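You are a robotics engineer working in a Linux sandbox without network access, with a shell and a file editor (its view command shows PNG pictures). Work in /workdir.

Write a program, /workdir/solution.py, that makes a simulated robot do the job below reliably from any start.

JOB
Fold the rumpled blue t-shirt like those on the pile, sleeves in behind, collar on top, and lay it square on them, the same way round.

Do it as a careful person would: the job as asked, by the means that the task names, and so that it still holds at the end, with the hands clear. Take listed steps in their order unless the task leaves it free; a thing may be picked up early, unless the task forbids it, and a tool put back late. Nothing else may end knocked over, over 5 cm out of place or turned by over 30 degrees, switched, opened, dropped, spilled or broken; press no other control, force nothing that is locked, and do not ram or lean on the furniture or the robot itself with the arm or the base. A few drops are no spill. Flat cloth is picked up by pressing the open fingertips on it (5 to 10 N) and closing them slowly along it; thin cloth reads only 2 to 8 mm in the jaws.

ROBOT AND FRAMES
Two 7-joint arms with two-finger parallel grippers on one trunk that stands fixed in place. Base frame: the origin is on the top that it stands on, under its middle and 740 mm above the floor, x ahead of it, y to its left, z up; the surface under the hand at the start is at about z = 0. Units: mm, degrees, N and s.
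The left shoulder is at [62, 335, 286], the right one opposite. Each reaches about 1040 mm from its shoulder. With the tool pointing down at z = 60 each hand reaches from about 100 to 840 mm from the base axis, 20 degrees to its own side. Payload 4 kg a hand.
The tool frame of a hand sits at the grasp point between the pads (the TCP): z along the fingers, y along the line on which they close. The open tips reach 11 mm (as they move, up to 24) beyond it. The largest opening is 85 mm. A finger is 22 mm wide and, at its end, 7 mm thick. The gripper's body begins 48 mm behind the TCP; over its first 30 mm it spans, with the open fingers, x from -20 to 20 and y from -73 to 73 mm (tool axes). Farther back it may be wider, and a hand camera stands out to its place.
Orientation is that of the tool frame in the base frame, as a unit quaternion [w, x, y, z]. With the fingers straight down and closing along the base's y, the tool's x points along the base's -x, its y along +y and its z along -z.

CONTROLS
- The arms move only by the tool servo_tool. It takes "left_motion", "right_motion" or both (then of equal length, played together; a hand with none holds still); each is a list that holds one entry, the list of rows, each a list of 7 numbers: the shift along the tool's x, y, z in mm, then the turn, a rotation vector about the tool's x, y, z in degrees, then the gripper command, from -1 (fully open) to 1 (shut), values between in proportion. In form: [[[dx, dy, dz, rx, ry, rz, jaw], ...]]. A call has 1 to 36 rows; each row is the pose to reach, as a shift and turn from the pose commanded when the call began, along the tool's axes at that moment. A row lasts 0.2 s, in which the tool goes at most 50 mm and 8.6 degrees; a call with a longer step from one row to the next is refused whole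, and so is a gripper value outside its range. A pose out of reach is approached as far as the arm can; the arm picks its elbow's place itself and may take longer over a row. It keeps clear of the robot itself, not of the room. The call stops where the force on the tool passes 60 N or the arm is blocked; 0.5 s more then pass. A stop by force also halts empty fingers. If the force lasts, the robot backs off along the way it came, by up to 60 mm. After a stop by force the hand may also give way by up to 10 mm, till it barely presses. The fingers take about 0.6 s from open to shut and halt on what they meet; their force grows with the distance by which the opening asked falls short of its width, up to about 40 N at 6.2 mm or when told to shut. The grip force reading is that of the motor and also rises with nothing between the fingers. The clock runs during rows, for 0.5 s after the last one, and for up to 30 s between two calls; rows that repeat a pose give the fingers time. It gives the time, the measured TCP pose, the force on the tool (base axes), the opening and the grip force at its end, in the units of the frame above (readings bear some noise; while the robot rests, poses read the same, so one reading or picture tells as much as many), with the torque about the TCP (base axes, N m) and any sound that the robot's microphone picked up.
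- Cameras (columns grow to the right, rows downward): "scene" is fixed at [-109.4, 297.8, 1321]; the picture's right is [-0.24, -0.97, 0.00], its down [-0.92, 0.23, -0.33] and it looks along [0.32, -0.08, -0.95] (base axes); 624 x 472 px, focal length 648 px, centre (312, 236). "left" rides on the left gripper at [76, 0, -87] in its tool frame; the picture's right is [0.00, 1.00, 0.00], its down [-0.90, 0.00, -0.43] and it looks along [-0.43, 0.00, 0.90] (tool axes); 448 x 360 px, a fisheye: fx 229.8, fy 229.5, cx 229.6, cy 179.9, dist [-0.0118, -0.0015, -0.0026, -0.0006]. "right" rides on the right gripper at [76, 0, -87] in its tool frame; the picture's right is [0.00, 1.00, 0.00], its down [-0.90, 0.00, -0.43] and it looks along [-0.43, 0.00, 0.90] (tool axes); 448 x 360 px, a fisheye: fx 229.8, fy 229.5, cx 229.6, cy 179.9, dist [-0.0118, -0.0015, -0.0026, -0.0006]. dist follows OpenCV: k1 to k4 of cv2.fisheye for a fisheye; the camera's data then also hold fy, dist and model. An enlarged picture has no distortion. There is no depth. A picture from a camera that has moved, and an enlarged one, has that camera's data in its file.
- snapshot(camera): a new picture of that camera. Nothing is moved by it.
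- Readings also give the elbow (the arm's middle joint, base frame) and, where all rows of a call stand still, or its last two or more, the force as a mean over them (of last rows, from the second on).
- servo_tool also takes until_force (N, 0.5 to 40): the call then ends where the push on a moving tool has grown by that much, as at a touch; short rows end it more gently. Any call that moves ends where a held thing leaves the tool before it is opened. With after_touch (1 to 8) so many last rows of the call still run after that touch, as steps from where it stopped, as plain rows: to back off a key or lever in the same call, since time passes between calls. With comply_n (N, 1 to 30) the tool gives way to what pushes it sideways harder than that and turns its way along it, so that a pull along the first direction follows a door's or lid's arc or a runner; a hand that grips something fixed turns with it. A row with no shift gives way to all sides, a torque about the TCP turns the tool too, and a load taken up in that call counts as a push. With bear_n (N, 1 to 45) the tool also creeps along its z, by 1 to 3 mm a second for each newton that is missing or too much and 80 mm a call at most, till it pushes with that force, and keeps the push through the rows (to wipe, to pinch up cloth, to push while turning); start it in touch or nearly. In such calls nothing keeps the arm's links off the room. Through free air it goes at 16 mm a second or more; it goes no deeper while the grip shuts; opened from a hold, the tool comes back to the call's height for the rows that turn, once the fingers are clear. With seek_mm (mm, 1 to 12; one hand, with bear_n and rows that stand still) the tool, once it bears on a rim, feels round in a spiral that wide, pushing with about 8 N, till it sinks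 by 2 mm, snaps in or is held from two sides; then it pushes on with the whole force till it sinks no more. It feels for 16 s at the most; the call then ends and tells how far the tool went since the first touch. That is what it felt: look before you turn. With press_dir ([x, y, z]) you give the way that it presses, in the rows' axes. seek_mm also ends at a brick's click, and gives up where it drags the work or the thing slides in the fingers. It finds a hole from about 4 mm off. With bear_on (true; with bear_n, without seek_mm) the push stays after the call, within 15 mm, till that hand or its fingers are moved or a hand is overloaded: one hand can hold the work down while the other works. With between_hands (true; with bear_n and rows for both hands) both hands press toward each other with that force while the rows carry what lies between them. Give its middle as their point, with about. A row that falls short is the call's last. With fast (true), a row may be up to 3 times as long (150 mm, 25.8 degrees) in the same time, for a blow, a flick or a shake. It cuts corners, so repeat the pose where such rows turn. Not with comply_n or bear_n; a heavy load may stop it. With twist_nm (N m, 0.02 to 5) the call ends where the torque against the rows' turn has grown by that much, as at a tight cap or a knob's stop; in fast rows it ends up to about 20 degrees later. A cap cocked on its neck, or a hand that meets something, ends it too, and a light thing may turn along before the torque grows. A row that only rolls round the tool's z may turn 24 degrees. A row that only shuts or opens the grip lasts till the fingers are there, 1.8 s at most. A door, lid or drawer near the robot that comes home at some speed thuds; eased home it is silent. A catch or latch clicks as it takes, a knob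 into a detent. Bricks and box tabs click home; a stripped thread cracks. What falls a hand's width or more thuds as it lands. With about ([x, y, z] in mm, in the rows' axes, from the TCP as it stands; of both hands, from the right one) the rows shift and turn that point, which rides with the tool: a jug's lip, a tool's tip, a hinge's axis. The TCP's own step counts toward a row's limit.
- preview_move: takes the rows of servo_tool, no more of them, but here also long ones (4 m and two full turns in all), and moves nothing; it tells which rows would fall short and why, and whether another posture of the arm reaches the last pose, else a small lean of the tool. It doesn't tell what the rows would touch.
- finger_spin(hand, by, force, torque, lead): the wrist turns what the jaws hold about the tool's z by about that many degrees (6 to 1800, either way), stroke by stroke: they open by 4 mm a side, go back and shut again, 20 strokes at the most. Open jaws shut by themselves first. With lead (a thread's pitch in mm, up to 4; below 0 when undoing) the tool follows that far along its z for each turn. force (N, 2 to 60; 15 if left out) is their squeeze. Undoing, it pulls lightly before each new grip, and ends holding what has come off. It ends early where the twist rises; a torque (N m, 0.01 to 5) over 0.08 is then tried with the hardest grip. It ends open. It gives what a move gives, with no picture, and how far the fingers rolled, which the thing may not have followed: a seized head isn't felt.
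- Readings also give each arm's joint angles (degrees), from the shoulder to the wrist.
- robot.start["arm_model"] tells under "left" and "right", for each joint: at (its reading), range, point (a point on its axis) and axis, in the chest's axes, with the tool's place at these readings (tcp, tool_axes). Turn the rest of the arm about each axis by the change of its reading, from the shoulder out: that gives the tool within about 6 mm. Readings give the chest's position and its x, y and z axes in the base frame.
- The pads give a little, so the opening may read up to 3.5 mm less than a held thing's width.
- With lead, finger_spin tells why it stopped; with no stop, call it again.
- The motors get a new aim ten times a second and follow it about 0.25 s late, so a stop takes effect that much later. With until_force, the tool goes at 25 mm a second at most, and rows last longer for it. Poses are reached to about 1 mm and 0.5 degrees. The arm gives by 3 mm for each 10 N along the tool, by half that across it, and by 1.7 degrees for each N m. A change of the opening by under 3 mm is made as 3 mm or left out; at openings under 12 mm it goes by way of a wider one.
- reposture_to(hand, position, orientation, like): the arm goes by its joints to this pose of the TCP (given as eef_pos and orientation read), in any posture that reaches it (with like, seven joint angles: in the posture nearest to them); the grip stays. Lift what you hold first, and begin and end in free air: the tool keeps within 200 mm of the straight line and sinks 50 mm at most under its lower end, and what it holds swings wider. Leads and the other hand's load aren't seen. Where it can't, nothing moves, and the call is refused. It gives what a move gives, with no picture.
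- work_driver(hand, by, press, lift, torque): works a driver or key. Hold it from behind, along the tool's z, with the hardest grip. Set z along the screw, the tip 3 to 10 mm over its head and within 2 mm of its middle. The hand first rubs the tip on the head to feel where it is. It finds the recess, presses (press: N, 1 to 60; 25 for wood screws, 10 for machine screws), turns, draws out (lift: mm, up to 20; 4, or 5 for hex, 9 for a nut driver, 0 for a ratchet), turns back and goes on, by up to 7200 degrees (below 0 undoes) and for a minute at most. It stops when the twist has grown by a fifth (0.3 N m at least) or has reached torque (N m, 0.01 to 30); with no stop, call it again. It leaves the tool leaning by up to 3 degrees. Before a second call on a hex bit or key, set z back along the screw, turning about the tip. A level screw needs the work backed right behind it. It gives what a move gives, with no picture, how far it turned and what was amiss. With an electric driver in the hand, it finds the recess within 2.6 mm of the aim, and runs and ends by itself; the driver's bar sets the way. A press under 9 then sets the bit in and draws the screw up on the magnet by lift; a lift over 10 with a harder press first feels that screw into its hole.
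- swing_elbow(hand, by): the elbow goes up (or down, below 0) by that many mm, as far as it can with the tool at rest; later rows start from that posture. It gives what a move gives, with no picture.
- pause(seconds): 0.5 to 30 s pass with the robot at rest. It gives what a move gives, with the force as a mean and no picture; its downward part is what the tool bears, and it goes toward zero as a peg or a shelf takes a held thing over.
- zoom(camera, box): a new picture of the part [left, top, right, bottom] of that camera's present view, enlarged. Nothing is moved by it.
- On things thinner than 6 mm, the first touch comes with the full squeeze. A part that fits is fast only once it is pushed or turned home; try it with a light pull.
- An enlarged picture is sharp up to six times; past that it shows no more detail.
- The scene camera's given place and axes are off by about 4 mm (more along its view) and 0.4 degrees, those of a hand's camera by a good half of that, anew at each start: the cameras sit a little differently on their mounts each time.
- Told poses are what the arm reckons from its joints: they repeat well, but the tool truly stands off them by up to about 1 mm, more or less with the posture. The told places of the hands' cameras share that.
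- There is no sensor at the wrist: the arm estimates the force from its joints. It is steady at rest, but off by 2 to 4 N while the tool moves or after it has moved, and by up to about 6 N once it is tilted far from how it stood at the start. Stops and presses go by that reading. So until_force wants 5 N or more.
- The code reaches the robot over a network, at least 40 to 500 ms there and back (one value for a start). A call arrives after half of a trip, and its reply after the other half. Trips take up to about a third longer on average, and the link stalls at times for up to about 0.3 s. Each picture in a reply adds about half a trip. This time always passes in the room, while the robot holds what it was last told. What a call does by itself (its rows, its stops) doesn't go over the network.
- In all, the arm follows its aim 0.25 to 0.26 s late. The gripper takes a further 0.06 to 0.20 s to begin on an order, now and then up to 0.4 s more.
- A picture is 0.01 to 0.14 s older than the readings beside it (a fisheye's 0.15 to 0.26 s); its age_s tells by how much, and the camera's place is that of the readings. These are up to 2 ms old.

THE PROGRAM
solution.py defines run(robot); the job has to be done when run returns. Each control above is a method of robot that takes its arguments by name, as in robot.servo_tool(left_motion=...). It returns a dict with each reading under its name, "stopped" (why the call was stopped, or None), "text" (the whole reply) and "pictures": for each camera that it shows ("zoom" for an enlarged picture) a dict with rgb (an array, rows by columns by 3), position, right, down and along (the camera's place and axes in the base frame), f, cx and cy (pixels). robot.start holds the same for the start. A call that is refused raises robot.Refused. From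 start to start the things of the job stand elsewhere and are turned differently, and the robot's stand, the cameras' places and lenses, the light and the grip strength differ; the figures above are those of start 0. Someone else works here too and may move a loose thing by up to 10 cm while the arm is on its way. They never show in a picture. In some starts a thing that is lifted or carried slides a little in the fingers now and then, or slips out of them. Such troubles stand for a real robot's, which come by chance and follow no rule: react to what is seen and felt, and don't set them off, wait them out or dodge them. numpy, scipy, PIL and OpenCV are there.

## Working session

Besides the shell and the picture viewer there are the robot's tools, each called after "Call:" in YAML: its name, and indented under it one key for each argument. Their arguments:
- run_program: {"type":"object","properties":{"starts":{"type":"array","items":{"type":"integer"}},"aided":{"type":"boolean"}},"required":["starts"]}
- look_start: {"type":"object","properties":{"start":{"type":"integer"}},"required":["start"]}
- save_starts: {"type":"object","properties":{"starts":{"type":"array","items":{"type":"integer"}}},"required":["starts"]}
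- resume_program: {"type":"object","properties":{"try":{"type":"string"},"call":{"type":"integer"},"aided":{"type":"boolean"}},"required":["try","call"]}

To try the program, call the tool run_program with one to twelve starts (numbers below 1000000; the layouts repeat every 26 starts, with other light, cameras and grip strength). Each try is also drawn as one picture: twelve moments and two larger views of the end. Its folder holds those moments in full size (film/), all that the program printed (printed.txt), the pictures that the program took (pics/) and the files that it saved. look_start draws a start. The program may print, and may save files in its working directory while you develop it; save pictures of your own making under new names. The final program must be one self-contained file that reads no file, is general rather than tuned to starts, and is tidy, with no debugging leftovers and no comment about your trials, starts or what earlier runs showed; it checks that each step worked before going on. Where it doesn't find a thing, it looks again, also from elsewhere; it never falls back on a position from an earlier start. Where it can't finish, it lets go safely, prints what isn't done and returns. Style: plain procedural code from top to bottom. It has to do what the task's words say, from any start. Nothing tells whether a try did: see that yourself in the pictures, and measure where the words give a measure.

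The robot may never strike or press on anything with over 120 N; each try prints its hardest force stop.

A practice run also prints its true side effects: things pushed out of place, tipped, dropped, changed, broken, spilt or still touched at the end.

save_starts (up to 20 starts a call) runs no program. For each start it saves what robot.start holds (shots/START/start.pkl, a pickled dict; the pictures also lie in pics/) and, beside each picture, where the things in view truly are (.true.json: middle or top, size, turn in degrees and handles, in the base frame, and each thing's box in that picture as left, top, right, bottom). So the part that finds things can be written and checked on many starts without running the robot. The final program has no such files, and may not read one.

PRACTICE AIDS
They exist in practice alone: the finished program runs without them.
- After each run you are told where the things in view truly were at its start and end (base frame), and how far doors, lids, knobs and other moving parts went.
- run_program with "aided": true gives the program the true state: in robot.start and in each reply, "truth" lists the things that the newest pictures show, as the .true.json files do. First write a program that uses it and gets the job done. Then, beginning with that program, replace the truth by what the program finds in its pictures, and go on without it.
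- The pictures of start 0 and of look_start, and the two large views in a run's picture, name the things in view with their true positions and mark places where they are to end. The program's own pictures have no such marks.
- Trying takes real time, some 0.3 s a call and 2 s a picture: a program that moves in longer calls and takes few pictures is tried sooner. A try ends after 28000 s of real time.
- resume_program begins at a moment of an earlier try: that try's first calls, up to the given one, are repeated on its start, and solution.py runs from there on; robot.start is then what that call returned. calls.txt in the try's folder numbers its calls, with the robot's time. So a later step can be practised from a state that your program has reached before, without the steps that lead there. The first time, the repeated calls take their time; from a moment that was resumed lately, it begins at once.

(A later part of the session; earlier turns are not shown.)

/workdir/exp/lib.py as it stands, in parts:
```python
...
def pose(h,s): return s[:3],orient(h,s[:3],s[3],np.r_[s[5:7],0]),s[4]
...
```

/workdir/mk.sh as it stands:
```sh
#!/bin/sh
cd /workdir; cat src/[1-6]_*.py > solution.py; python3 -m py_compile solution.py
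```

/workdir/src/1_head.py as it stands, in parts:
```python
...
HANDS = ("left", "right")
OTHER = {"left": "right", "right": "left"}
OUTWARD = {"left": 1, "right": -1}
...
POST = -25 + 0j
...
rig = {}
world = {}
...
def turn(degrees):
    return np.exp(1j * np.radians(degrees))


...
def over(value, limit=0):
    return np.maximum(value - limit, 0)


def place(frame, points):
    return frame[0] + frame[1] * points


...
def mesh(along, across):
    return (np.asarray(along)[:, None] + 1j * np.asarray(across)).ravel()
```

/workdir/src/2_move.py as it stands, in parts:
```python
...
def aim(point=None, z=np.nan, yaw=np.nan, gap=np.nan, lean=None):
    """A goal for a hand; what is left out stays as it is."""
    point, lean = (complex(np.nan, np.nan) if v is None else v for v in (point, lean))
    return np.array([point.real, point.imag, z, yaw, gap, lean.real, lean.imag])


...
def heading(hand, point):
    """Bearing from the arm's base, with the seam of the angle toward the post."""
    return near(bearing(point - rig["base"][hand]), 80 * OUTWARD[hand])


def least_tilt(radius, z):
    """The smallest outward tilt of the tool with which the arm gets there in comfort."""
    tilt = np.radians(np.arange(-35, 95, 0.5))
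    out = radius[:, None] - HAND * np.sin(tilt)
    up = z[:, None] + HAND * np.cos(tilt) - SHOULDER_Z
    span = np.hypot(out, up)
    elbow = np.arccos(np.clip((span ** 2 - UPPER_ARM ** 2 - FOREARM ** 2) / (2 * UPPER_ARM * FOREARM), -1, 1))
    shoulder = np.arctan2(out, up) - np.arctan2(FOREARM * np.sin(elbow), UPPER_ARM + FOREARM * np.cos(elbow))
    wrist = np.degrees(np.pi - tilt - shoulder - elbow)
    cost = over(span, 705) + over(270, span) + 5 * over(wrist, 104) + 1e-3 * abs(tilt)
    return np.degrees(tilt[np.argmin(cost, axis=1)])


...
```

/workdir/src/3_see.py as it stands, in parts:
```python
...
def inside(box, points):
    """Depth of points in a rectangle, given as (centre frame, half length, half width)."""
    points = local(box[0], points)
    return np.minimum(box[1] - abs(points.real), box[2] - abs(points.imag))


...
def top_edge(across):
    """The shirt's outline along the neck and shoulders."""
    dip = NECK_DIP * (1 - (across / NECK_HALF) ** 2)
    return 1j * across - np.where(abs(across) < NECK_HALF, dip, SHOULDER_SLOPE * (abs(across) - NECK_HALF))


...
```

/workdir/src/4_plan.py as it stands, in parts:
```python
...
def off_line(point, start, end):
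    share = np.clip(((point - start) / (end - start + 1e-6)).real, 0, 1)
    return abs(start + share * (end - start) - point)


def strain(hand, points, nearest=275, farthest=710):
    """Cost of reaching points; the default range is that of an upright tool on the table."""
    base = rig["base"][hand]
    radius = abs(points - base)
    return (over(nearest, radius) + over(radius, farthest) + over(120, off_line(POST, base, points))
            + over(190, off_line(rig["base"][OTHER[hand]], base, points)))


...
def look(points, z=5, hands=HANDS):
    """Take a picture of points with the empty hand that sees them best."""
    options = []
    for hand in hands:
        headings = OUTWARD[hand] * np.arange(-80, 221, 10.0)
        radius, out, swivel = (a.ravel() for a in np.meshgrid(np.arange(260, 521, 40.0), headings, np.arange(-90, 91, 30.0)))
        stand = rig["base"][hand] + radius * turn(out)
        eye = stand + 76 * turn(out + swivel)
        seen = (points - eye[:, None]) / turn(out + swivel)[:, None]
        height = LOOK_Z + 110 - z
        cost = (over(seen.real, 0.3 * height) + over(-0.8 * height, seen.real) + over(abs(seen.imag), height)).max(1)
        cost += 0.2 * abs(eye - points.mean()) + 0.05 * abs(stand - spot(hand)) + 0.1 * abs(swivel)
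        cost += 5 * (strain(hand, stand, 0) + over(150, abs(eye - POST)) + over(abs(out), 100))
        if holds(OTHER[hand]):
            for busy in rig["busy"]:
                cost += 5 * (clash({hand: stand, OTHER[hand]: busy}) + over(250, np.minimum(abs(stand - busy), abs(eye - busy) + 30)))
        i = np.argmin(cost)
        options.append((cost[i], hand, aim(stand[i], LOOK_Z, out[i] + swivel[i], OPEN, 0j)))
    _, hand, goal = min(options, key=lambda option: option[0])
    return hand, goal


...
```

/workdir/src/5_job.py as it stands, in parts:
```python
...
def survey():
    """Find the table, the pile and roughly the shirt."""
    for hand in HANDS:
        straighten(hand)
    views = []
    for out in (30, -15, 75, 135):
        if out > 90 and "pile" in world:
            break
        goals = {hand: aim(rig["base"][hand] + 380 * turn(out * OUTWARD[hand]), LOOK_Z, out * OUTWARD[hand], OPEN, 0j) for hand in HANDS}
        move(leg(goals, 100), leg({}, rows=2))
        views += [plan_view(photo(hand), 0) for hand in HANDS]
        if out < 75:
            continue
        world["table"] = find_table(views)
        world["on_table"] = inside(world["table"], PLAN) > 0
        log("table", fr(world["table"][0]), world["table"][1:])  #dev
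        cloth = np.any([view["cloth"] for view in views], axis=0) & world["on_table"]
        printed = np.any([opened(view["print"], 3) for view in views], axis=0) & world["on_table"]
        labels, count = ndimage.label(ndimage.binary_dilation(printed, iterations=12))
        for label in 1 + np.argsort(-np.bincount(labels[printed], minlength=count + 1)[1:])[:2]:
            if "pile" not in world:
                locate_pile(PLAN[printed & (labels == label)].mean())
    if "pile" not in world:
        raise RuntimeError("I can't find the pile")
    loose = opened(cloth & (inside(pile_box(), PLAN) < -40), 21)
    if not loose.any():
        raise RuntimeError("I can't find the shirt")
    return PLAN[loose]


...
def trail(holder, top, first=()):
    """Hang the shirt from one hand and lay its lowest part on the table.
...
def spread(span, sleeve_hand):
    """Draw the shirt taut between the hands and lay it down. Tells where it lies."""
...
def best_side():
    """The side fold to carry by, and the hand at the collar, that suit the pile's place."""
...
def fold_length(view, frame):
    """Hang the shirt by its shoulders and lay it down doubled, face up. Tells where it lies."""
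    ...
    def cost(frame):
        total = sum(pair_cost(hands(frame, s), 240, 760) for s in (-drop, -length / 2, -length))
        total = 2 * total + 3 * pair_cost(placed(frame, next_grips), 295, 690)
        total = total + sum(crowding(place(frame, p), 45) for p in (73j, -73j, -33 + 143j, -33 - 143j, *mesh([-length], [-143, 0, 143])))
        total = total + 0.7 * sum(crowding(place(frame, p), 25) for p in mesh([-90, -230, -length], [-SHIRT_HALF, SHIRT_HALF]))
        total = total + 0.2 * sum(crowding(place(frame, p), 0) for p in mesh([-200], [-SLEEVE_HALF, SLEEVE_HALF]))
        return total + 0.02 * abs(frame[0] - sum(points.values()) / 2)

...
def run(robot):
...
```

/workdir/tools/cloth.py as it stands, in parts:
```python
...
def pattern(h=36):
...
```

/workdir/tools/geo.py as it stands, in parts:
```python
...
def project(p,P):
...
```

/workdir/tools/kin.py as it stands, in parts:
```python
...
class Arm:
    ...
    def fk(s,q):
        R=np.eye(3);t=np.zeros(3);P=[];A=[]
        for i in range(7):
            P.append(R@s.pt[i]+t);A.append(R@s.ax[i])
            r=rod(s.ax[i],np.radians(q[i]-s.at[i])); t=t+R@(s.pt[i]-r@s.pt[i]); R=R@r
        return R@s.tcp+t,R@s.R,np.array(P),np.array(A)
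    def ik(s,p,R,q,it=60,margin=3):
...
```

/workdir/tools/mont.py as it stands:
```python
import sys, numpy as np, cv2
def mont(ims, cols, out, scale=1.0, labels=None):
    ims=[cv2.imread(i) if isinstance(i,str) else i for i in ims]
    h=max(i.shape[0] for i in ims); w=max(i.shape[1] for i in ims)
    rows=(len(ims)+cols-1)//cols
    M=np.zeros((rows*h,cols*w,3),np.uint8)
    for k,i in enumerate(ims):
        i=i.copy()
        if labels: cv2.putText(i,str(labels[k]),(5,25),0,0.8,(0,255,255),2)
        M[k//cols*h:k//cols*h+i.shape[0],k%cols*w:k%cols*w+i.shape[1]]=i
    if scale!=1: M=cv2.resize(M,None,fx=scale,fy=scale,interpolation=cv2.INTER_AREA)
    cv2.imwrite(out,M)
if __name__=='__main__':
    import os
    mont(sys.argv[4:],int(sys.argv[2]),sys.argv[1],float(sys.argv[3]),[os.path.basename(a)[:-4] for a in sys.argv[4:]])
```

```bash
cd /workdir; cat > tools/mock.py <<'E'
# rough stand-in for the robot: single-layer cloth without self contact, kinematic arms, flat rendering
import sys,os,pickle,json,time,numpy as np,cv2,mujoco
sys.path[:0]=['/workdir/tools','/workdir']
from scipy.spatial.transform import Rotation as Rot
from cloth import pattern
from kin import Arm
from geo import project
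H=('left','right'); LAY=json.load(open('/workdir/tools/layouts.json')); LAY['10']['c']=[290,-180]
for i,p in {0:[[-200,-200],-135],3:[[-195,-205],-140],9:[[-260,-215],-135],14:[[-220,-200],-130],21:[[-200,200],-45],24:[[-200,190],-50],5:[[145,-620],-90],23:[[90,-600],-92]}.items():
    if not LAY[str(i)]['pile']: LAY[str(i)]['pile']=p
if os.path.exists('/workdir/tools/piles.json'):
    for i,p in json.load(open('/workdir/tools/piles.json')).items(): LAY[i]['pile']=p
def seg(a,b,c,d):
    t=np.linspace(0,1,9)[:,None]; return np.linalg.norm((a+t*(b-a))[:,None]-(c+t*(d-c))[None],axis=-1).min()
class Refused(Exception): pass
class Robot:
    Refused=Refused
    def __init__(s,i,young=4e3):
        s.start=pickle.load(open(f'/workdir/shots/{i%26}/start.pkl','rb')); s.r=dict(s.start); s.L=L=LAY[str(i%26)]; s.rng=np.random.default_rng(i); s.film=[]; s.warn=[]
        s.P,s.T=pattern(33); n=s.n=len(s.P); pc,py=L['pile']; s.pc=complex(*pc); s.pd=np.exp(1j*np.radians(py+90)); s.tc=complex(*L['c']); s.td=np.exp(1j*np.radians(L['a']))
        q=(s.P[:,0]+1j*(s.P[:,1]-330))*np.exp(2j*np.pi*s.rng.random())+complex(*L['heap'])
        bodies=''.join(f'<body name="b{k}" pos="{q[k].real/1e3} {q[k].imag/1e3} 0.05"><joint type="slide" axis="1 0 0"/><joint type="slide" axis="0 1 0"/><joint type="slide" axis="0 0 1"/><geom size="0.004" mass="{0.16/n}" contype="0" conaffinity="1" friction="0.6" solref="0.01 1"/></body>' for k in range(n))
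        s.m=m=mujoco.MjModel.from_xml_string(f'''<mujoco><size memory="60M"/><option timestep="0.005" solver="CG" iterations="30" tolerance="1e-5" jacobian="sparse"/>
<worldbody><geom type="plane" size="3 3 .1" friction="0.6" conaffinity="0"/><geom type="box" size=".186 .143 .039" pos="{pc[0]/1e3} {pc[1]/1e3} 0" euler="0 0 {py+90}" friction="0.6" conaffinity="0"/>{bodies}</worldbody>
<deformable><flex name="c" dim="2" radius="0.002" body="{' '.join(f'b{k}' for k in range(n))}" vertex="{' '.join(['0']*3*n)}" element="{' '.join(map(str,s.T.ravel()))}"><contact contype="0" conaffinity="0" selfcollide="none" internal="false"/>
<elasticity young="{young}" poisson="0" thickness="0.006" elastic2d="bend"/></flex></deformable><equality><flex flex="c" solref="0.01 1" solimp="0.97 0.99 0.001"/></equality></mujoco>''')
        s.d=mujoco.MjData(m); m.dof_damping[:]=0.16/n*4; s.x0=np.c_[q.real,q.imag,q.real*0+50]; s.pins={h:{} for h in H}; s.layer=np.zeros(n); s.clock=0; s.M0=m.dof_M0.copy()
        s.arm={h:Arm(s.start,h) for h in H}; s.q={h:np.array(s.start[h+'_joint angles'],float) for h in H}; s.gap={h:85 for h in H}
        s.pose={h:(np.array(s.r[h+'_eef_pos'],float),Rot.from_quat(np.roll(s.r[h+'_orientation'],-1))) for h in H}
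        k=int(np.argmin(np.linalg.norm(s.P-[s.rng.normal()*50,330+s.rng.normal()*50],axis=1))); s.pins['left']={k:np.zeros(3)}; s.mass(); hp=np.array(L['heap'],float)
        for z,tt,j in((550,2,0),(550,1,0),(250,1.2,25),(130,.6,25),(20,.6,0)): s.step({'left':np.r_[hp+s.rng.normal(size=2)*j,z]},tt)
        s.pins['left']={}; s.mass(); s.step({},0.6); x=s.X(); s.d.qpos[:]+=np.tile(np.r_[hp-(x[:,:2].max(0)+x[:,:2].min(0))/2,0],n)/1e3; s.heap=True
    def X(s): return s.x0+s.d.qpos.reshape(-1,3)*1e3
    def mass(s):
        s.m.dof_M0[:]=s.M0; s.m.dof_armature[:]=0
        for h in H:
            for k in s.pins[h]: s.m.dof_M0[3*k:3*k+3]=100; s.m.dof_armature[3*k:3*k+3]=100
    def floor(s,p):
        q=(p[...,0]+1j*p[...,1]-s.pc)/s.pd; return 39.*((abs(q.real)<186)&(abs(q.imag)<143))
    def step(s,tips,T):
        N=int(round(T/0.005)); x=s.X(); idx=[];v=[]
        for h,p in tips.items():
            for k,o in s.pins[h].items(): idx.append(k); v.append((p+o-x[k])/1e3/T)
        if not idx and abs(s.d.qvel).max()<0.01 and s.clock: return
        for j in range(N):
            if idx: s.d.qvel.reshape(-1,3)[idx]=v
            mujoco.mj_step(s.m,s.d)
        s.clock+=1; x=s.X(); h=x[:,2]-s.floor(x); s.layer=np.where(h>14,s.clock+h/50,s.layer)
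    def tip(s,h): return s.pose[h][0]+s.pose[h][1].apply([0,0,24])
    def grip(s,h,g):
        if g>1 and s.pins[h]: s.pins[h]={}; s.mass()
        if g<1<s.gap[h]:
            p=s.tip(h); x=s.X(); e=s.pose[h][1].inv().apply(x-p); dist=np.hypot(e[:,0],e[:,1]*0.7); ok=np.where((dist<27)&(abs(x[:,2]-p[2])<(90 if s.heap else 30)))[0]
            if len(ok):
                if s.heap: ok=[ok[np.argmax(s.layer[ok])]]; s.heap=False
                pick=[]
                for k in sorted(ok,key=lambda k:dist[k]):
                    if all(np.linalg.norm(s.P[k]-s.P[j])>70 for j in pick): pick.append(k)
                s.pins[h]={k:np.r_[(x[k]-p)[:2],0] for k in pick}; s.mass(); s.say('grip',h,[s.P[k].round().tolist() for k in pick])
        s.gap[h]=g
    def say(s,*a): print('   MOCK',*a,file=open('log.txt','a'))
    def check(s,hs):
        W={}; pts={}
        for h in H:
            if h in hs:
                s.q[h],e=s.arm[h].ik(s.pose[h][0],s.pose[h][1].as_matrix(),s.q[h],it=12,margin=1); W['ik '+h]=(-e*300,-8)
            p,R,P,A=s.arm[h].fk(s.q[h]); pts[h]=[P[1],P[3],P[5],s.tip(h)]
            W['mast '+h]=(min(seg(a,b,np.array([-25,0,0.]),np.array([-25,0,900.])) for a,b in zip(pts[h],pts[h][1:])),85)
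        W['arms']=(min(seg(a,b,c,d) for a,b in zip(pts['left'],pts['left'][1:]) for c,d in zip(pts['right'],pts['right'][1:])),130)
        x=s.X(); q=(x[:,0]+1j*x[:,1]-s.tc)/s.td; W['off table']=(-((abs(q.real)>600)|(abs(q.imag)>350)).mean()*100,-25)
        for k,(v,lim) in W.items():
            if v<lim: s.w[k]=min(s.w.get(k,1e9),round(v))
    def reply(s,dt,stopped=None):
        s.r['t']=round(s.r['t']+dt,1); s.r['stopped']=stopped; s.r['text']=''
        for h in H:
            s.r[h+'_eef_pos']=s.pose[h][0].tolist(); s.r[h+'_orientation']=np.roll(s.pose[h][1].as_quat(),1).tolist(); s.r[h+'_joint angles']=s.q[h].tolist()
            s.r[h+'_opening']=5.0 if s.pins[h] else round(s.gap[h],1)
        return dict(s.r)
    def servo_tool(s,fast=False,bear_n=None,until_force=None,**kw):
        rows={h:np.array(kw[h+'_motion'][0]) for h in H if h+'_motion' in kw}; k=3 if fast else 1; s.w={}; stopped=None
        assert not(fast and bear_n) and len({len(r) for r in rows.values()})==1
        for h,r in rows.items():
            assert 0<len(r)<=36 and np.isfinite(r).all(); a=np.vstack([np.zeros(7),r]); R=Rot.from_rotvec(a[:,3:6],degrees=True)
            if np.linalg.norm(np.diff(a[:,:3],axis=0),axis=1).max()>50*k or np.degrees((R[:-1].inv()*R[1:]).magnitude()).max()>8.6*k: s.say('STEP TOO LONG'); raise Refused('step')
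        if bear_n:
            for h in rows: p=s.tip(h); s.pose[h][0][2]+=s.floor(p)+3-p[2]
        p0=dict(s.pose)
        for i in range(len(r)):
            for h in rows: s.pose[h]=(p0[h][0]+p0[h][1].apply(rows[h][i,:3]),p0[h][1]*Rot.from_rotvec(rows[h][i,3:6],degrees=True))
            s.step({h:s.tip(h) for h in H},0.2)
            for h in rows: s.grip(h,(1-rows[h][i,6])*42.5)
            s.check(rows)
            if all(s.pins.values()):
                x=s.X(); e=max(np.linalg.norm(x[a]-x[b])-np.linalg.norm(s.P[a]-s.P[b]) for a in s.pins['left'] for b in s.pins['right'])
                if e>0 and until_force: stopped='touch'; break
                if e>25: s.w['overstretch']=round(e)
        s.step({h:s.tip(h) for h in H},0.6)
        if s.w: s.say('WARN',s.w); s.warn.append(s.w)
        return s.reply(0.2*(i+1)+0.8+(1.8 if bear_n else 0),stopped)
    def pause(s,seconds): s.step({h:s.tip(h) for h in H},seconds); return s.reply(seconds)
    def reposture_to(s,hand,position,orientation,like=None):
        s.pose[hand]=(np.array(position),Rot.from_quat(np.roll(orientation,-1))); s.q[hand]=s.arm[hand].ik(position,s.pose[hand][1].as_matrix(),like)[0]; return s.reply(8)
    def render(s,p,shape):
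        c,r=np.meshgrid(np.arange(shape[1])-p['cx'],np.arange(shape[0])-p['cy']); rr=np.hypot(c,r)/p['f']+1e-9
        th=rr*(1+0.0135*rr*rr) if 'model' in p else np.arctan(rr); k=np.sin(th)/rr/p['f']
        D=(c*k)[...,None]*p['right']+(r*k)[...,None]*p['down']+np.cos(th)[...,None]*p['along']
        def hit(z): t=(z-p['position'][2])/np.minimum(D[...,2],-1e-3); return complex(*p['position'][:2])+t*(D[...,0]+1j*D[...,1])
        im=np.full((*shape,3),(110,105,100),np.uint8); g=hit(0); q=(g-s.tc)/s.td; im[(abs(q.real)<600)&(abs(q.imag)<350)]=(200,195,170)
        for b in(0,-70,60+330j,60-330j): im[abs(g-b)<46]=(60,62,70) if abs(b)<100 else (225,225,225)
        for z in(5,20,35):
            q=(hit(z)-s.pc)/s.pd-186; a=abs(q.imag); im[(q.real>-372)&(a<143)&(q.real<-np.where(a<73,25*(1-(a/73)**2),.473*(a-73)))]=(75,100,155) if z>30 else (50,65,110)
        im[(abs(q.real+200)<25)&(a<110)]=(225,220,215)
        x=s.X(); uv=project(p,x); L=s.layer[s.T].mean(1)
        for t in s.T[np.argsort(L)]:
            if abs(uv[t]).max()>1500 or np.ptp(uv[t],axis=0).max()>200: continue
            nrm=np.cross(x[t[1]]-x[t[0]],x[t[2]]-x[t[0]]); up=nrm@(p['position']-x[t[0]])>0; m=s.P[t].mean(0); sh=0.7+0.3*abs(nrm[2])/np.linalg.norm(nrm)
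            col=np.array((225,220,215) if up and abs(m[0])<115 and 165<m[1]<215 else (70,90,140) if up else (60,85,130))*sh
            cv2.fillConvexPoly(im,np.int32(uv[t]*16),col.tolist(),8,4)
        return im
    def snapshot(s,camera):
        if camera=='scene':
            p=dict(position=np.array([200,-100,3000.]),right=np.array([0,-1.,0]),down=np.array([-1.,0,0]),along=np.array([0,0,-1.]),f=600,cx=150,cy=140); im=p['rgb']=s.render(p,(280,300)); im=im[:,:,::-1].copy()
            for h in H: cv2.polylines(im,[np.int32(project(p,np.array([[60,330 if h=='left' else -330,0],s.tip(h)])))],False,(0,0,255) if s.pins[h] else (0,200,0))
            s.film.append(im)
        else:
            x,R=s.pose[camera]; p=dict(s.start['pictures'][camera],position=x+R.apply([76,0,-87]),right=R.apply([0,1,0]),down=R.apply([-.9027,0,-.4302]),along=R.apply([-.4302,0,.9027])); p['rgb']=s.render(p,(360,448))
        s.reply(0.3); return {'pictures':{camera:p}}
def one(i):
    import importlib,solution; importlib.reload(solution); d=f'/tmp/mock/{i}'; os.makedirs(d,exist_ok=True); os.chdir(d); open('log.txt','w'); t=time.time()
    r=Robot(i); solution.run(r); r.snapshot('scene')
    from mont import mont
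    mont(r.film,8,'film.png'); x=r.X(); q=(x[:,0]+1j*x[:,1]-r.pc)/r.pd; W={}
    for w in r.warn:
        for k,v in w.items(): W[k]=min(W.get(k,1e9),v)
    L=open('log.txt').read()
    return f"{i} t={r.r['t']} real={time.time()-t:.0f} along {q.real.min()+186:.0f} {q.real.max()-186:.0f} across {q.imag.min()+143:.0f} {q.imag.max()-143:.0f} spread {L.count('spread')} L1 {L.count('length fold')} L2 {L.count('side fold')} trouble {L.count('TROUBLE')} {W}"
if __name__=='__main__':
    from multiprocessing import Pool
    with Pool(2) as p:
        for r in p.imap(one,[int(a) for a in sys.argv[1:]]): print(r,flush=True)
E
export OMP_NUM_THREADS=1 OPENBLAS_NUM_THREADS=1; timeout 550 python3 tools/mock.py 1 2; grep -v "^  [0-9]" /tmp/mock/1/log.txt | head -50
```

```text
1 t=165.3 real=25 along 142 54 across 308 645 spread 3 L1 0 L2 0 trouble 0 {'ik left': -225, 'overstretch': 25, 'mast left': 16, 'mast right': 83}
2 t=149.5 real=18 along 312 361 across 149 557 spread 1 L1 0 L2 0 trouble 2 {'mast left': 70, 'ik left': -253}
table [297,-148]@45.0 (np.float64(350.0), np.float64(600.0))
pile [562,-328]@62.0 miss 1.2
yoke [167,-181]@-134.5 miss 4.9 filled 0.32
heap right [161,-93]
   MOCK grip right [[-50.0, 231.0]]
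trail right [214,72]@-72.0 cost 76
tail top 430 tail 407
tail top 680 tail 230
tip [258,-39] hang 580
   MOCK grip left [[-245.0, 628.0], [-175.0, 660.0]]
trail left [238,-88]@77.0 cost 72
tail top 780 tail 349
tip [289,-102] hang 799
   MOCK grip right [[330.0, 222.0]]
spread [-2,-320]@-116.5 -1 cost 50
   MOCK WARN {'ik left': -222, 'overstretch': 25}
   OFF left [59,-27,0] 5.4 []
   OFF right [-57,29,1] 4.1 []
taut 690
   MOCK WARN {'overstretch': 27, 'mast left': 16}
yoke [344,-344]@-18.7 miss 4.2 filled 0.74
corner right [275,-12]
   MOCK WARN {'mast right': 83}
   MOCK grip right [[-73.0, 0.0]]
trail right [238,88]@-77.0 cost 74
tail top 780 tail 293
tip [282,42] hang 743
   MOCK WARN {'ik left': -82}
   MOCK grip left [[245.0, 660.0]]
   MOCK WARN {'ik left': -81}
spread [68,-296]@-106.5 -1 cost 43
   MOCK WARN {'ik left': -217}
   OFF left [23,-6,0] 1.5 []
   OFF right [-22,7,0] 1.7 []
taut 718
   MOCK WARN {'mast left': 20}
yoke [-180,-122]@-115.0 miss 3.9 filled 0.49
corner right [455,-75]
   MOCK grip right [[-349.0, 189.0]]
trail right [300,150]@-92.5 cost 79
tail top 780 tail 285
tip [254,90] hang 735
   MOCK grip left [[140.0, 660.0], [349.0, 189.0], [214.0, 631.0]]
spread [62,-298]@-106.5 -1 cost 47
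   MOCK WARN {'ik left': -225}
   OFF left [45,-12,0] 3.2 []
   OFF right [-43,13,1] 3.5 []
taut 664
   MOCK WARN {'mast left': 28}
CAP
```

```bash
cd /workdir; grep -A8 -m1 "spread" /tmp/mock/1/log.txt | cut -c1-220; cp /tmp/mock/1/film.png view/a.png
```

```text
spread [-2,-320]@-116.5 -1 cost 50
   MOCK WARN {'ik left': -222, 'overstretch': 25}
  28 t 71.8 real 9  l[-101,241,562] f[0,0,0] o5.0 J[-132,-32,12,81,31,116,-49] r[500,-75,563] f[0,0,0] o5.0 J[11,24,-47,36,26,106,-11]
  29 t 72.8 real 10 touch l[-106,243,562] f[0,0,0] o5.0 J[-133,-31,13,80,29,116,-48] r[504,-77,563] f[0,0,0] o5.0 J[11,24,-47,36,26,105,-10]
   OFF left [59,-27,0] 5.4 []
   OFF right [-57,29,1] 4.1 []
taut 690
  30 snap left
  31 snap right
```

View /workdir/view/a.png

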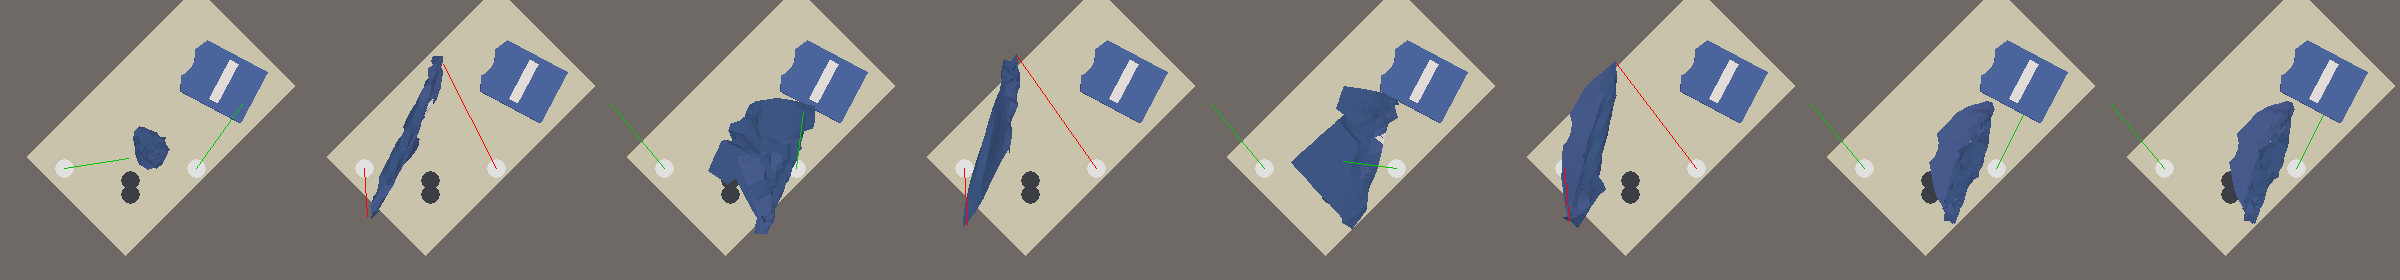

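```bash
cd /workdir; python3 - <<'E'
import re
p='src/4_plan.py'; s=open(p).read()
s=s.replace('''    return (over(nearest, radius) + over(radius, farthest) + over(120, off_line(POST, base, points))
            + over(190, off_line(rig["base"][OTHER[hand]], base, points)))''','''    round_back = OUTWARD[hand] * heading(hand, points) - 110
    return (over(nearest, radius) + over(radius, farthest) + 5 * over(-round_back if rig.get("behind") else round_back)
            + over(120, off_line(POST, base, points)) + over(190, off_line(rig["base"][OTHER[hand]], base, points)))''')
s=s.replace('''cost += 5 * (strain(hand, stand, 0) + over(150, abs(eye - POST)) + over(abs(out), 100))''','''cost += 5 * (over(120, off_line(POST, rig["base"][hand], stand)) + over(150, abs(eye - POST))) + over(abs(out), 100)''')
open(p,'w').write(s)
E
./mk.sh; cat > tools/plans.py <<'E'
import sys,os; sys.path[:0]=['/workdir/tools','/workdir']
import numpy as np,cv2,solution as S,time
from mock import LAY
from mont import mont
os.chdir('/tmp'); open('log.txt','w')
class Stop(Exception): pass
bf=S.best_frame; got=[]
def spy(c):
    r=bf(c); got.append(r); return r
S.best_frame=spy
def stop(*a,**k): raise Stop
S.move=S.pinch=stop; S.face_up=lambda v,f:UP
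def px(z): z=np.atleast_1d(z); return np.int32(np.c_[(560-z.imag)/3.5,(850-z.real)/3.5])
def poly(im,z,col,closed=True): cv2.polylines(im,[px(np.array(z))],closed,col,1)
ims=[];lab=[]
for i in sys.argv[1:]:
    L=LAY[i]; d=S.turn(L['pile'][1]+90); S.world.update(pile=(complex(*L['pile'][0])+186*d,d),table=((complex(*L['c']),S.turn(L['a'])),600,350))
    S.rig.update(base={'left':60+330j,'right':60-330j},state={'left':S.aim(300+100j,300,0,0,0j),'right':S.aim(300-200j,300,0,0,0j)})
    im=np.full((360,410,3),255,np.uint8); poly(im,S.place(S.world['table'][0],np.array([600+350j,600-350j,-600-350j,-600+350j])),(0,0,0))
    poly(im,S.place(S.world['pile'],np.r_[S.top_edge(np.linspace(-143,143,20)),-372+143j,-372-143j]),(150,0,0))
    for b in(0,-80,60+330j,60-330j): cv2.circle(im,px(b)[0].tolist(),14,(0,0,0),1)
    im2=im.copy(); txt=''
    got.clear(); t=time.time()
    try: S.spread(700,'left')
    except Stop: pass
    k=np.argmin([g[1] for g in got]); f=got[k][0]; side=(1,-1)[k]; txt+=f' {got[k][1]:.0f}'
    sh=np.array([379j,-190+344j,-319+280j,-410+166j,-443+24j,-433-168j,-320-186j,-296-140j,-379j])
    poly(im,S.place(f,sh if side>0 else sh.conj()),(0,0,255)); poly(im,S.place(f,sh.conj() if side>0 else sh),(0,160,0))
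    for sg in(1,-1): cv2.arrowedLine(im,px(S.place(f,-450+sg*350j))[0].tolist(),px(S.place(f,-80+sg*350j))[0].tolist(),(0,0,0),1)
    for UP,col in((True,(0,0,255)),(False,(0,160,0))):
        got.clear()
        try: S.fold_length({},(400+0j,1+0j))
        except Stop: pass
        f=got[0][0]; txt+=f' {got[0][1]:.0f}'; poly(im2,S.place(f,np.r_[S.top_edge(np.linspace(-245,245,30)),-372+245j,-372-245j]),col)
    for h,col in(('left',(255,0,255)),('right',(0,200,200))):
        got.clear()
        try: S.trail(h,780)
        except Exception: pass
        f=got[0][0]; txt+=f' {got[0][1]:.0f}'; cv2.arrowedLine(im2,px(f[0])[0].tolist(),px(S.place(f,330))[0].tolist(),col,2)
    ims+=[im,im2]; lab+=[i,txt]; print(i,txt,S.best_side(),round(time.time()-t,1))
mont(ims,4,'/workdir/view/a.png',1,lab)
E
python3 tools/plans.py 1 6 12 22 2 3 21 5
```

```text
1  64 44 45 76 79 ((1, 'left'), np.float64(0.0)) 0.2
6  73 181 258 88 80 ((1, 'left'), np.float64(2.0299396541541057)) 0.2
12  68 70 50 76 79 ((1, 'left'), np.float64(0.0)) 0.2
22  35 94 85 76 81 ((1, 'left'), np.float64(0.0)) 0.2
2  121 149 149 127 99 ((1, 'left'), np.float64(121.65413306291805)) 0.2
3  75 69 73 76 81 ((-1, 'right'), np.float64(2164.2569756250023)) 0.2
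21  39 263 284 79 79 ((1, 'left'), np.float64(2151.6462086658585)) 0.2
5  61 67 56 76 79 ((1, 'left'), np.float64(360.86262436993474)) 0.2
```

View /workdir/view/a.png

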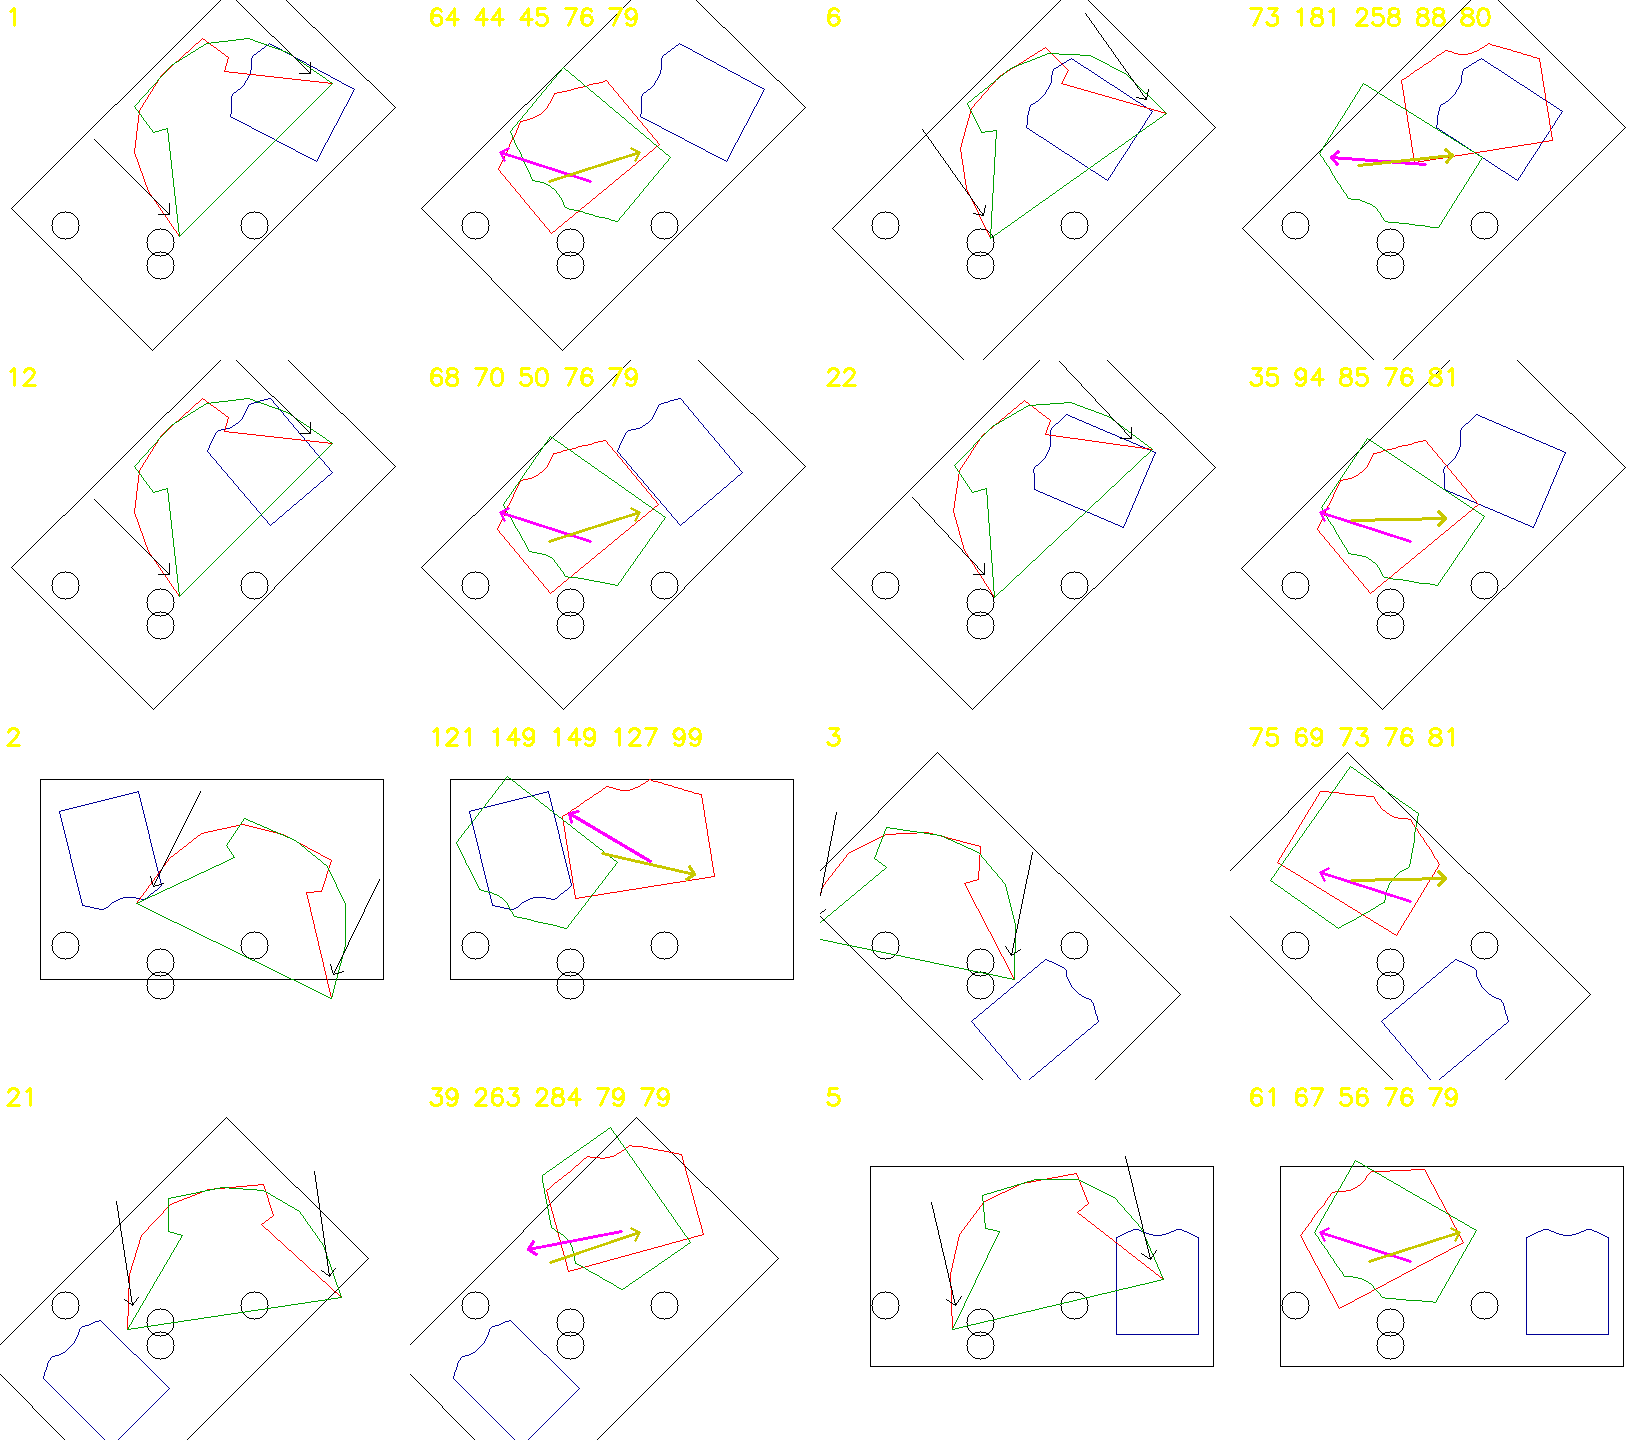

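```bash
cd /workdir; python3 - <<'E'
p='src/5_job.py'; s=open(p).read()
s=s.replace('''        for hand in HANDS:
            shape = (lambda p: p)''','''        swept = (place(frame, -260), frame[1]), 200, half
        total = total + sum(3 * over(inside(swept, post), -70) for post in (0, *rig["base"].values()))
        for hand in HANDS:
            shape = (lambda p: p)''')
s=s.replace('''(73j, -73j, -33 + 143j, -33 - 143j, *mesh([-length], [-143, 0, 143])))''','''(73j, -73j, -33 + 143j, -33 - 143j, *mesh([-length / 2, -length], [-143, 0, 143])))''')
open(p,'w').write(s)
p='src/2_move.py'; s=open(p).read()
s=s.replace('over(span, 705)','over(span, 715)')
open(p,'w').write(s)
E
./mk.sh; python3 tools/plans.py 6 20 13 2 4 17 21 5
```

```text
6  74 309 258 88 80 ((1, 'left'), np.float64(2.0299396541541057)) 0.2
20  99 250 194 78 79 ((1, 'left'), np.float64(0.0)) 0.2
13  68 84 56 76 79 ((1, 'left'), np.float64(0.0)) 0.2
2  120 149 326 127 99 ((1, 'left'), np.float64(121.65413306291805)) 0.2
4  118 159 362 117 99 ((1, 'left'), np.float64(76.90099190898532)) 0.2
17  116 137 288 104 96 ((1, 'left'), np.float64(95.7578955648046)) 0.2
21  45 263 298 79 79 ((1, 'left'), np.float64(2151.6462086658585)) 0.2
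5  66 67 56 76 79 ((1, 'left'), np.float64(360.86262436993474)) 0.2
```

View /workdir/view/a.png

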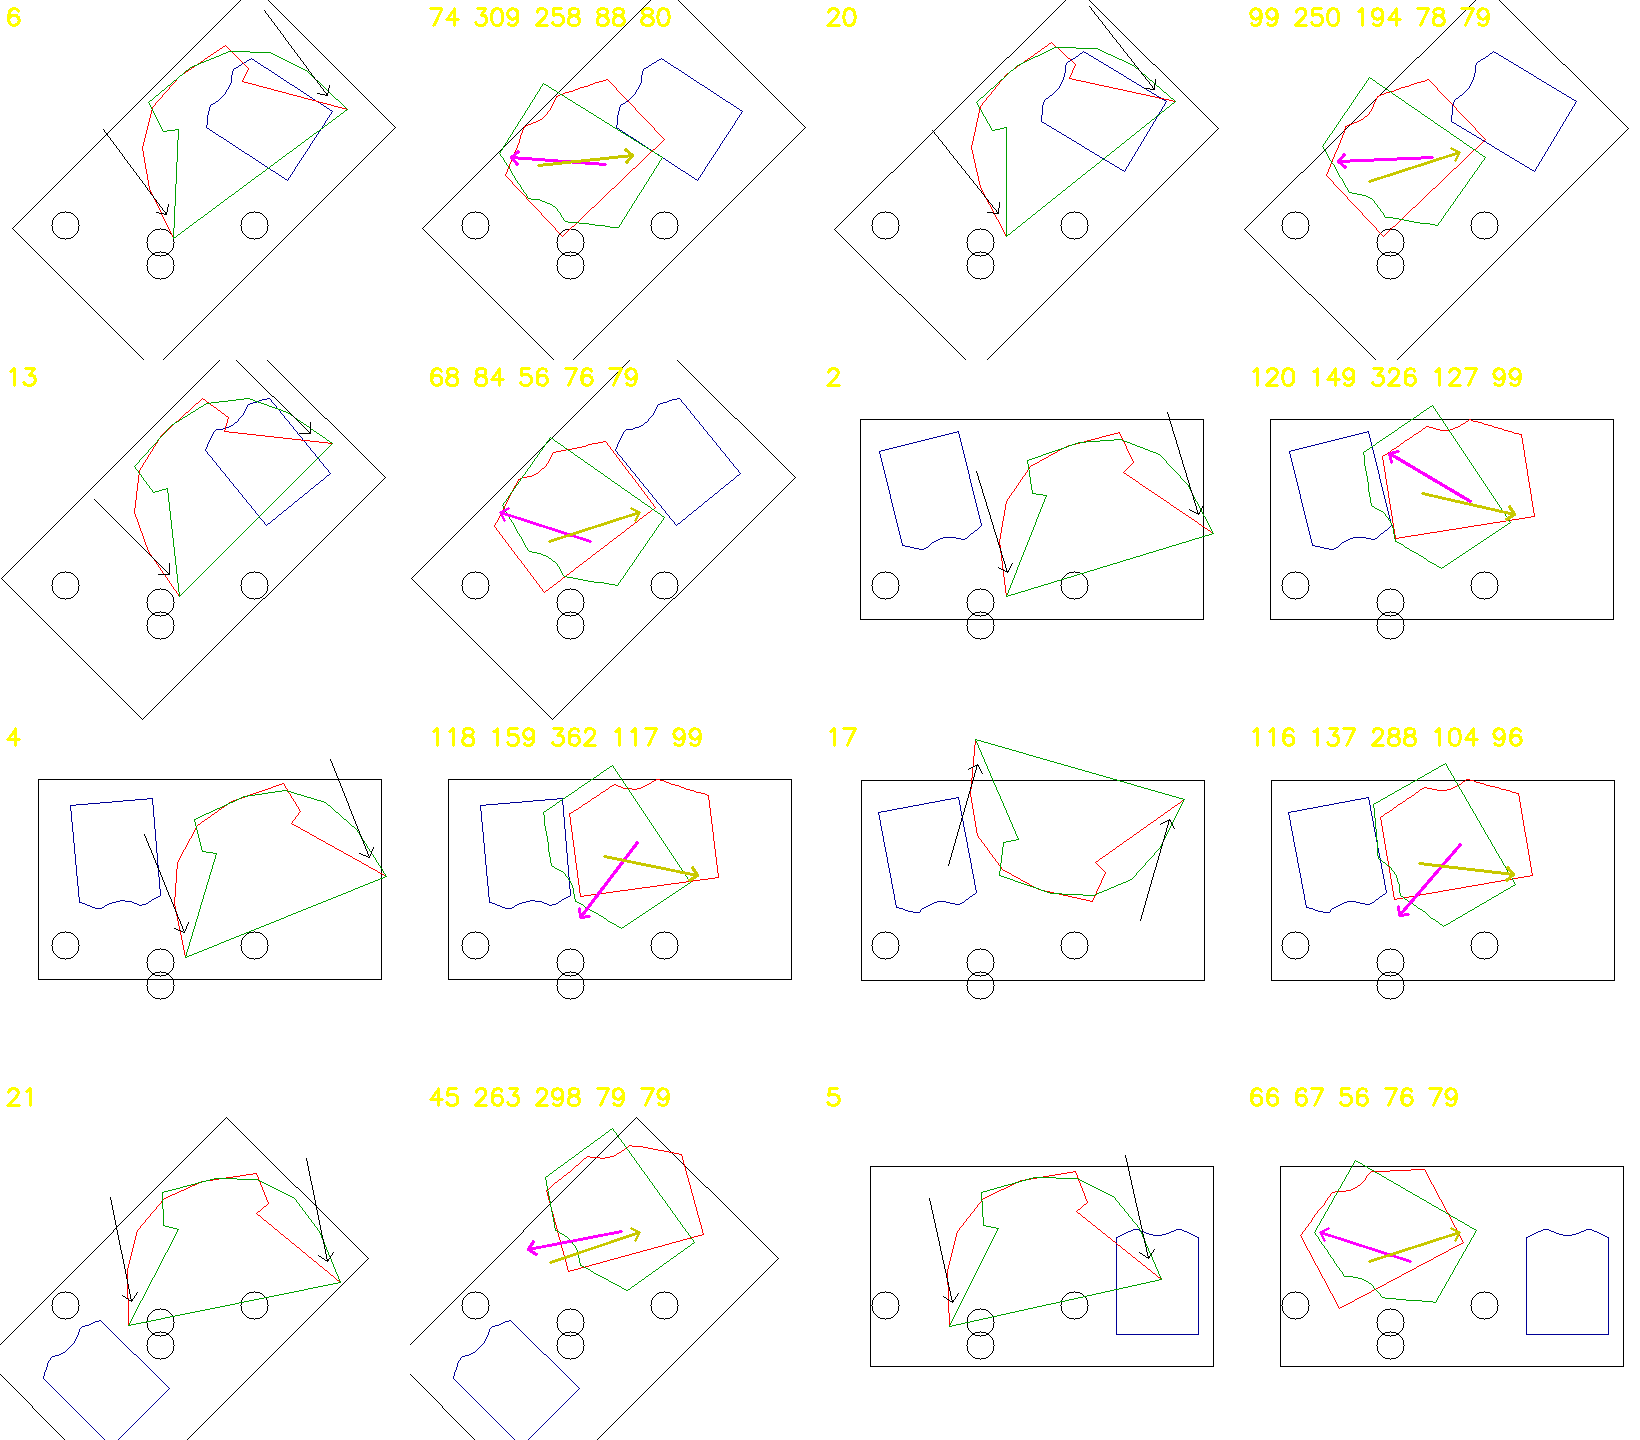

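```bash
cd /workdir; sed -i 's/3 \* over(inside(swept, post), -70)/3 * over(inside(swept, post), -95)/' src/5_job.py; ./mk.sh; export OMP_NUM_THREADS=1 OPENBLAS_NUM_THREADS=1; timeout 550 python3 tools/mock.py 1 2 6 12 4 22 8 17; python3 -c "
import sys; sys.path.insert(0,'tools')
from mont import *
mont([cv2.imread(f'/tmp/mock/{i}/film.png')[:280,:1800] for i in (1,2,6,12,4)],1,'view/a.png',0.85)"
```

```text
1 t=155.9 real=25 along 139 347 across -9 447 spread 3 L1 0 L2 0 trouble 0 {'off table': -43}
2 t=146.0 real=24 along -151 -83 across 159 574 spread 2 L1 0 L2 0 trouble 0 {}
6 t=146.8 real=25 along 39 104 across -17 371 spread 3 L1 0 L2 0 trouble 0 {'off table': -34}
12 t=155.6 real=23 along 167 63 across 353 512 spread 2 L1 1 L2 0 trouble 0 {'off table': -41}
4 t=140.7 real=25 along 39 133 across 195 540 spread 2 L1 0 L2 0 trouble 0 {'arms': 92, 'ik right': -260}
22 t=159.2 real=23 along 124 211 across -35 304 spread 2 L1 1 L2 0 trouble 1 {}
8 t=153.3 real=23 along 219 206 across 77 476 spread 3 L1 0 L2 0 trouble 0 {'mast left': 79}
17 t=173.0 real=27 along -97 52 across 194 605 spread 3 L1 1 L2 0 trouble 0 {'mast right': 71}
```

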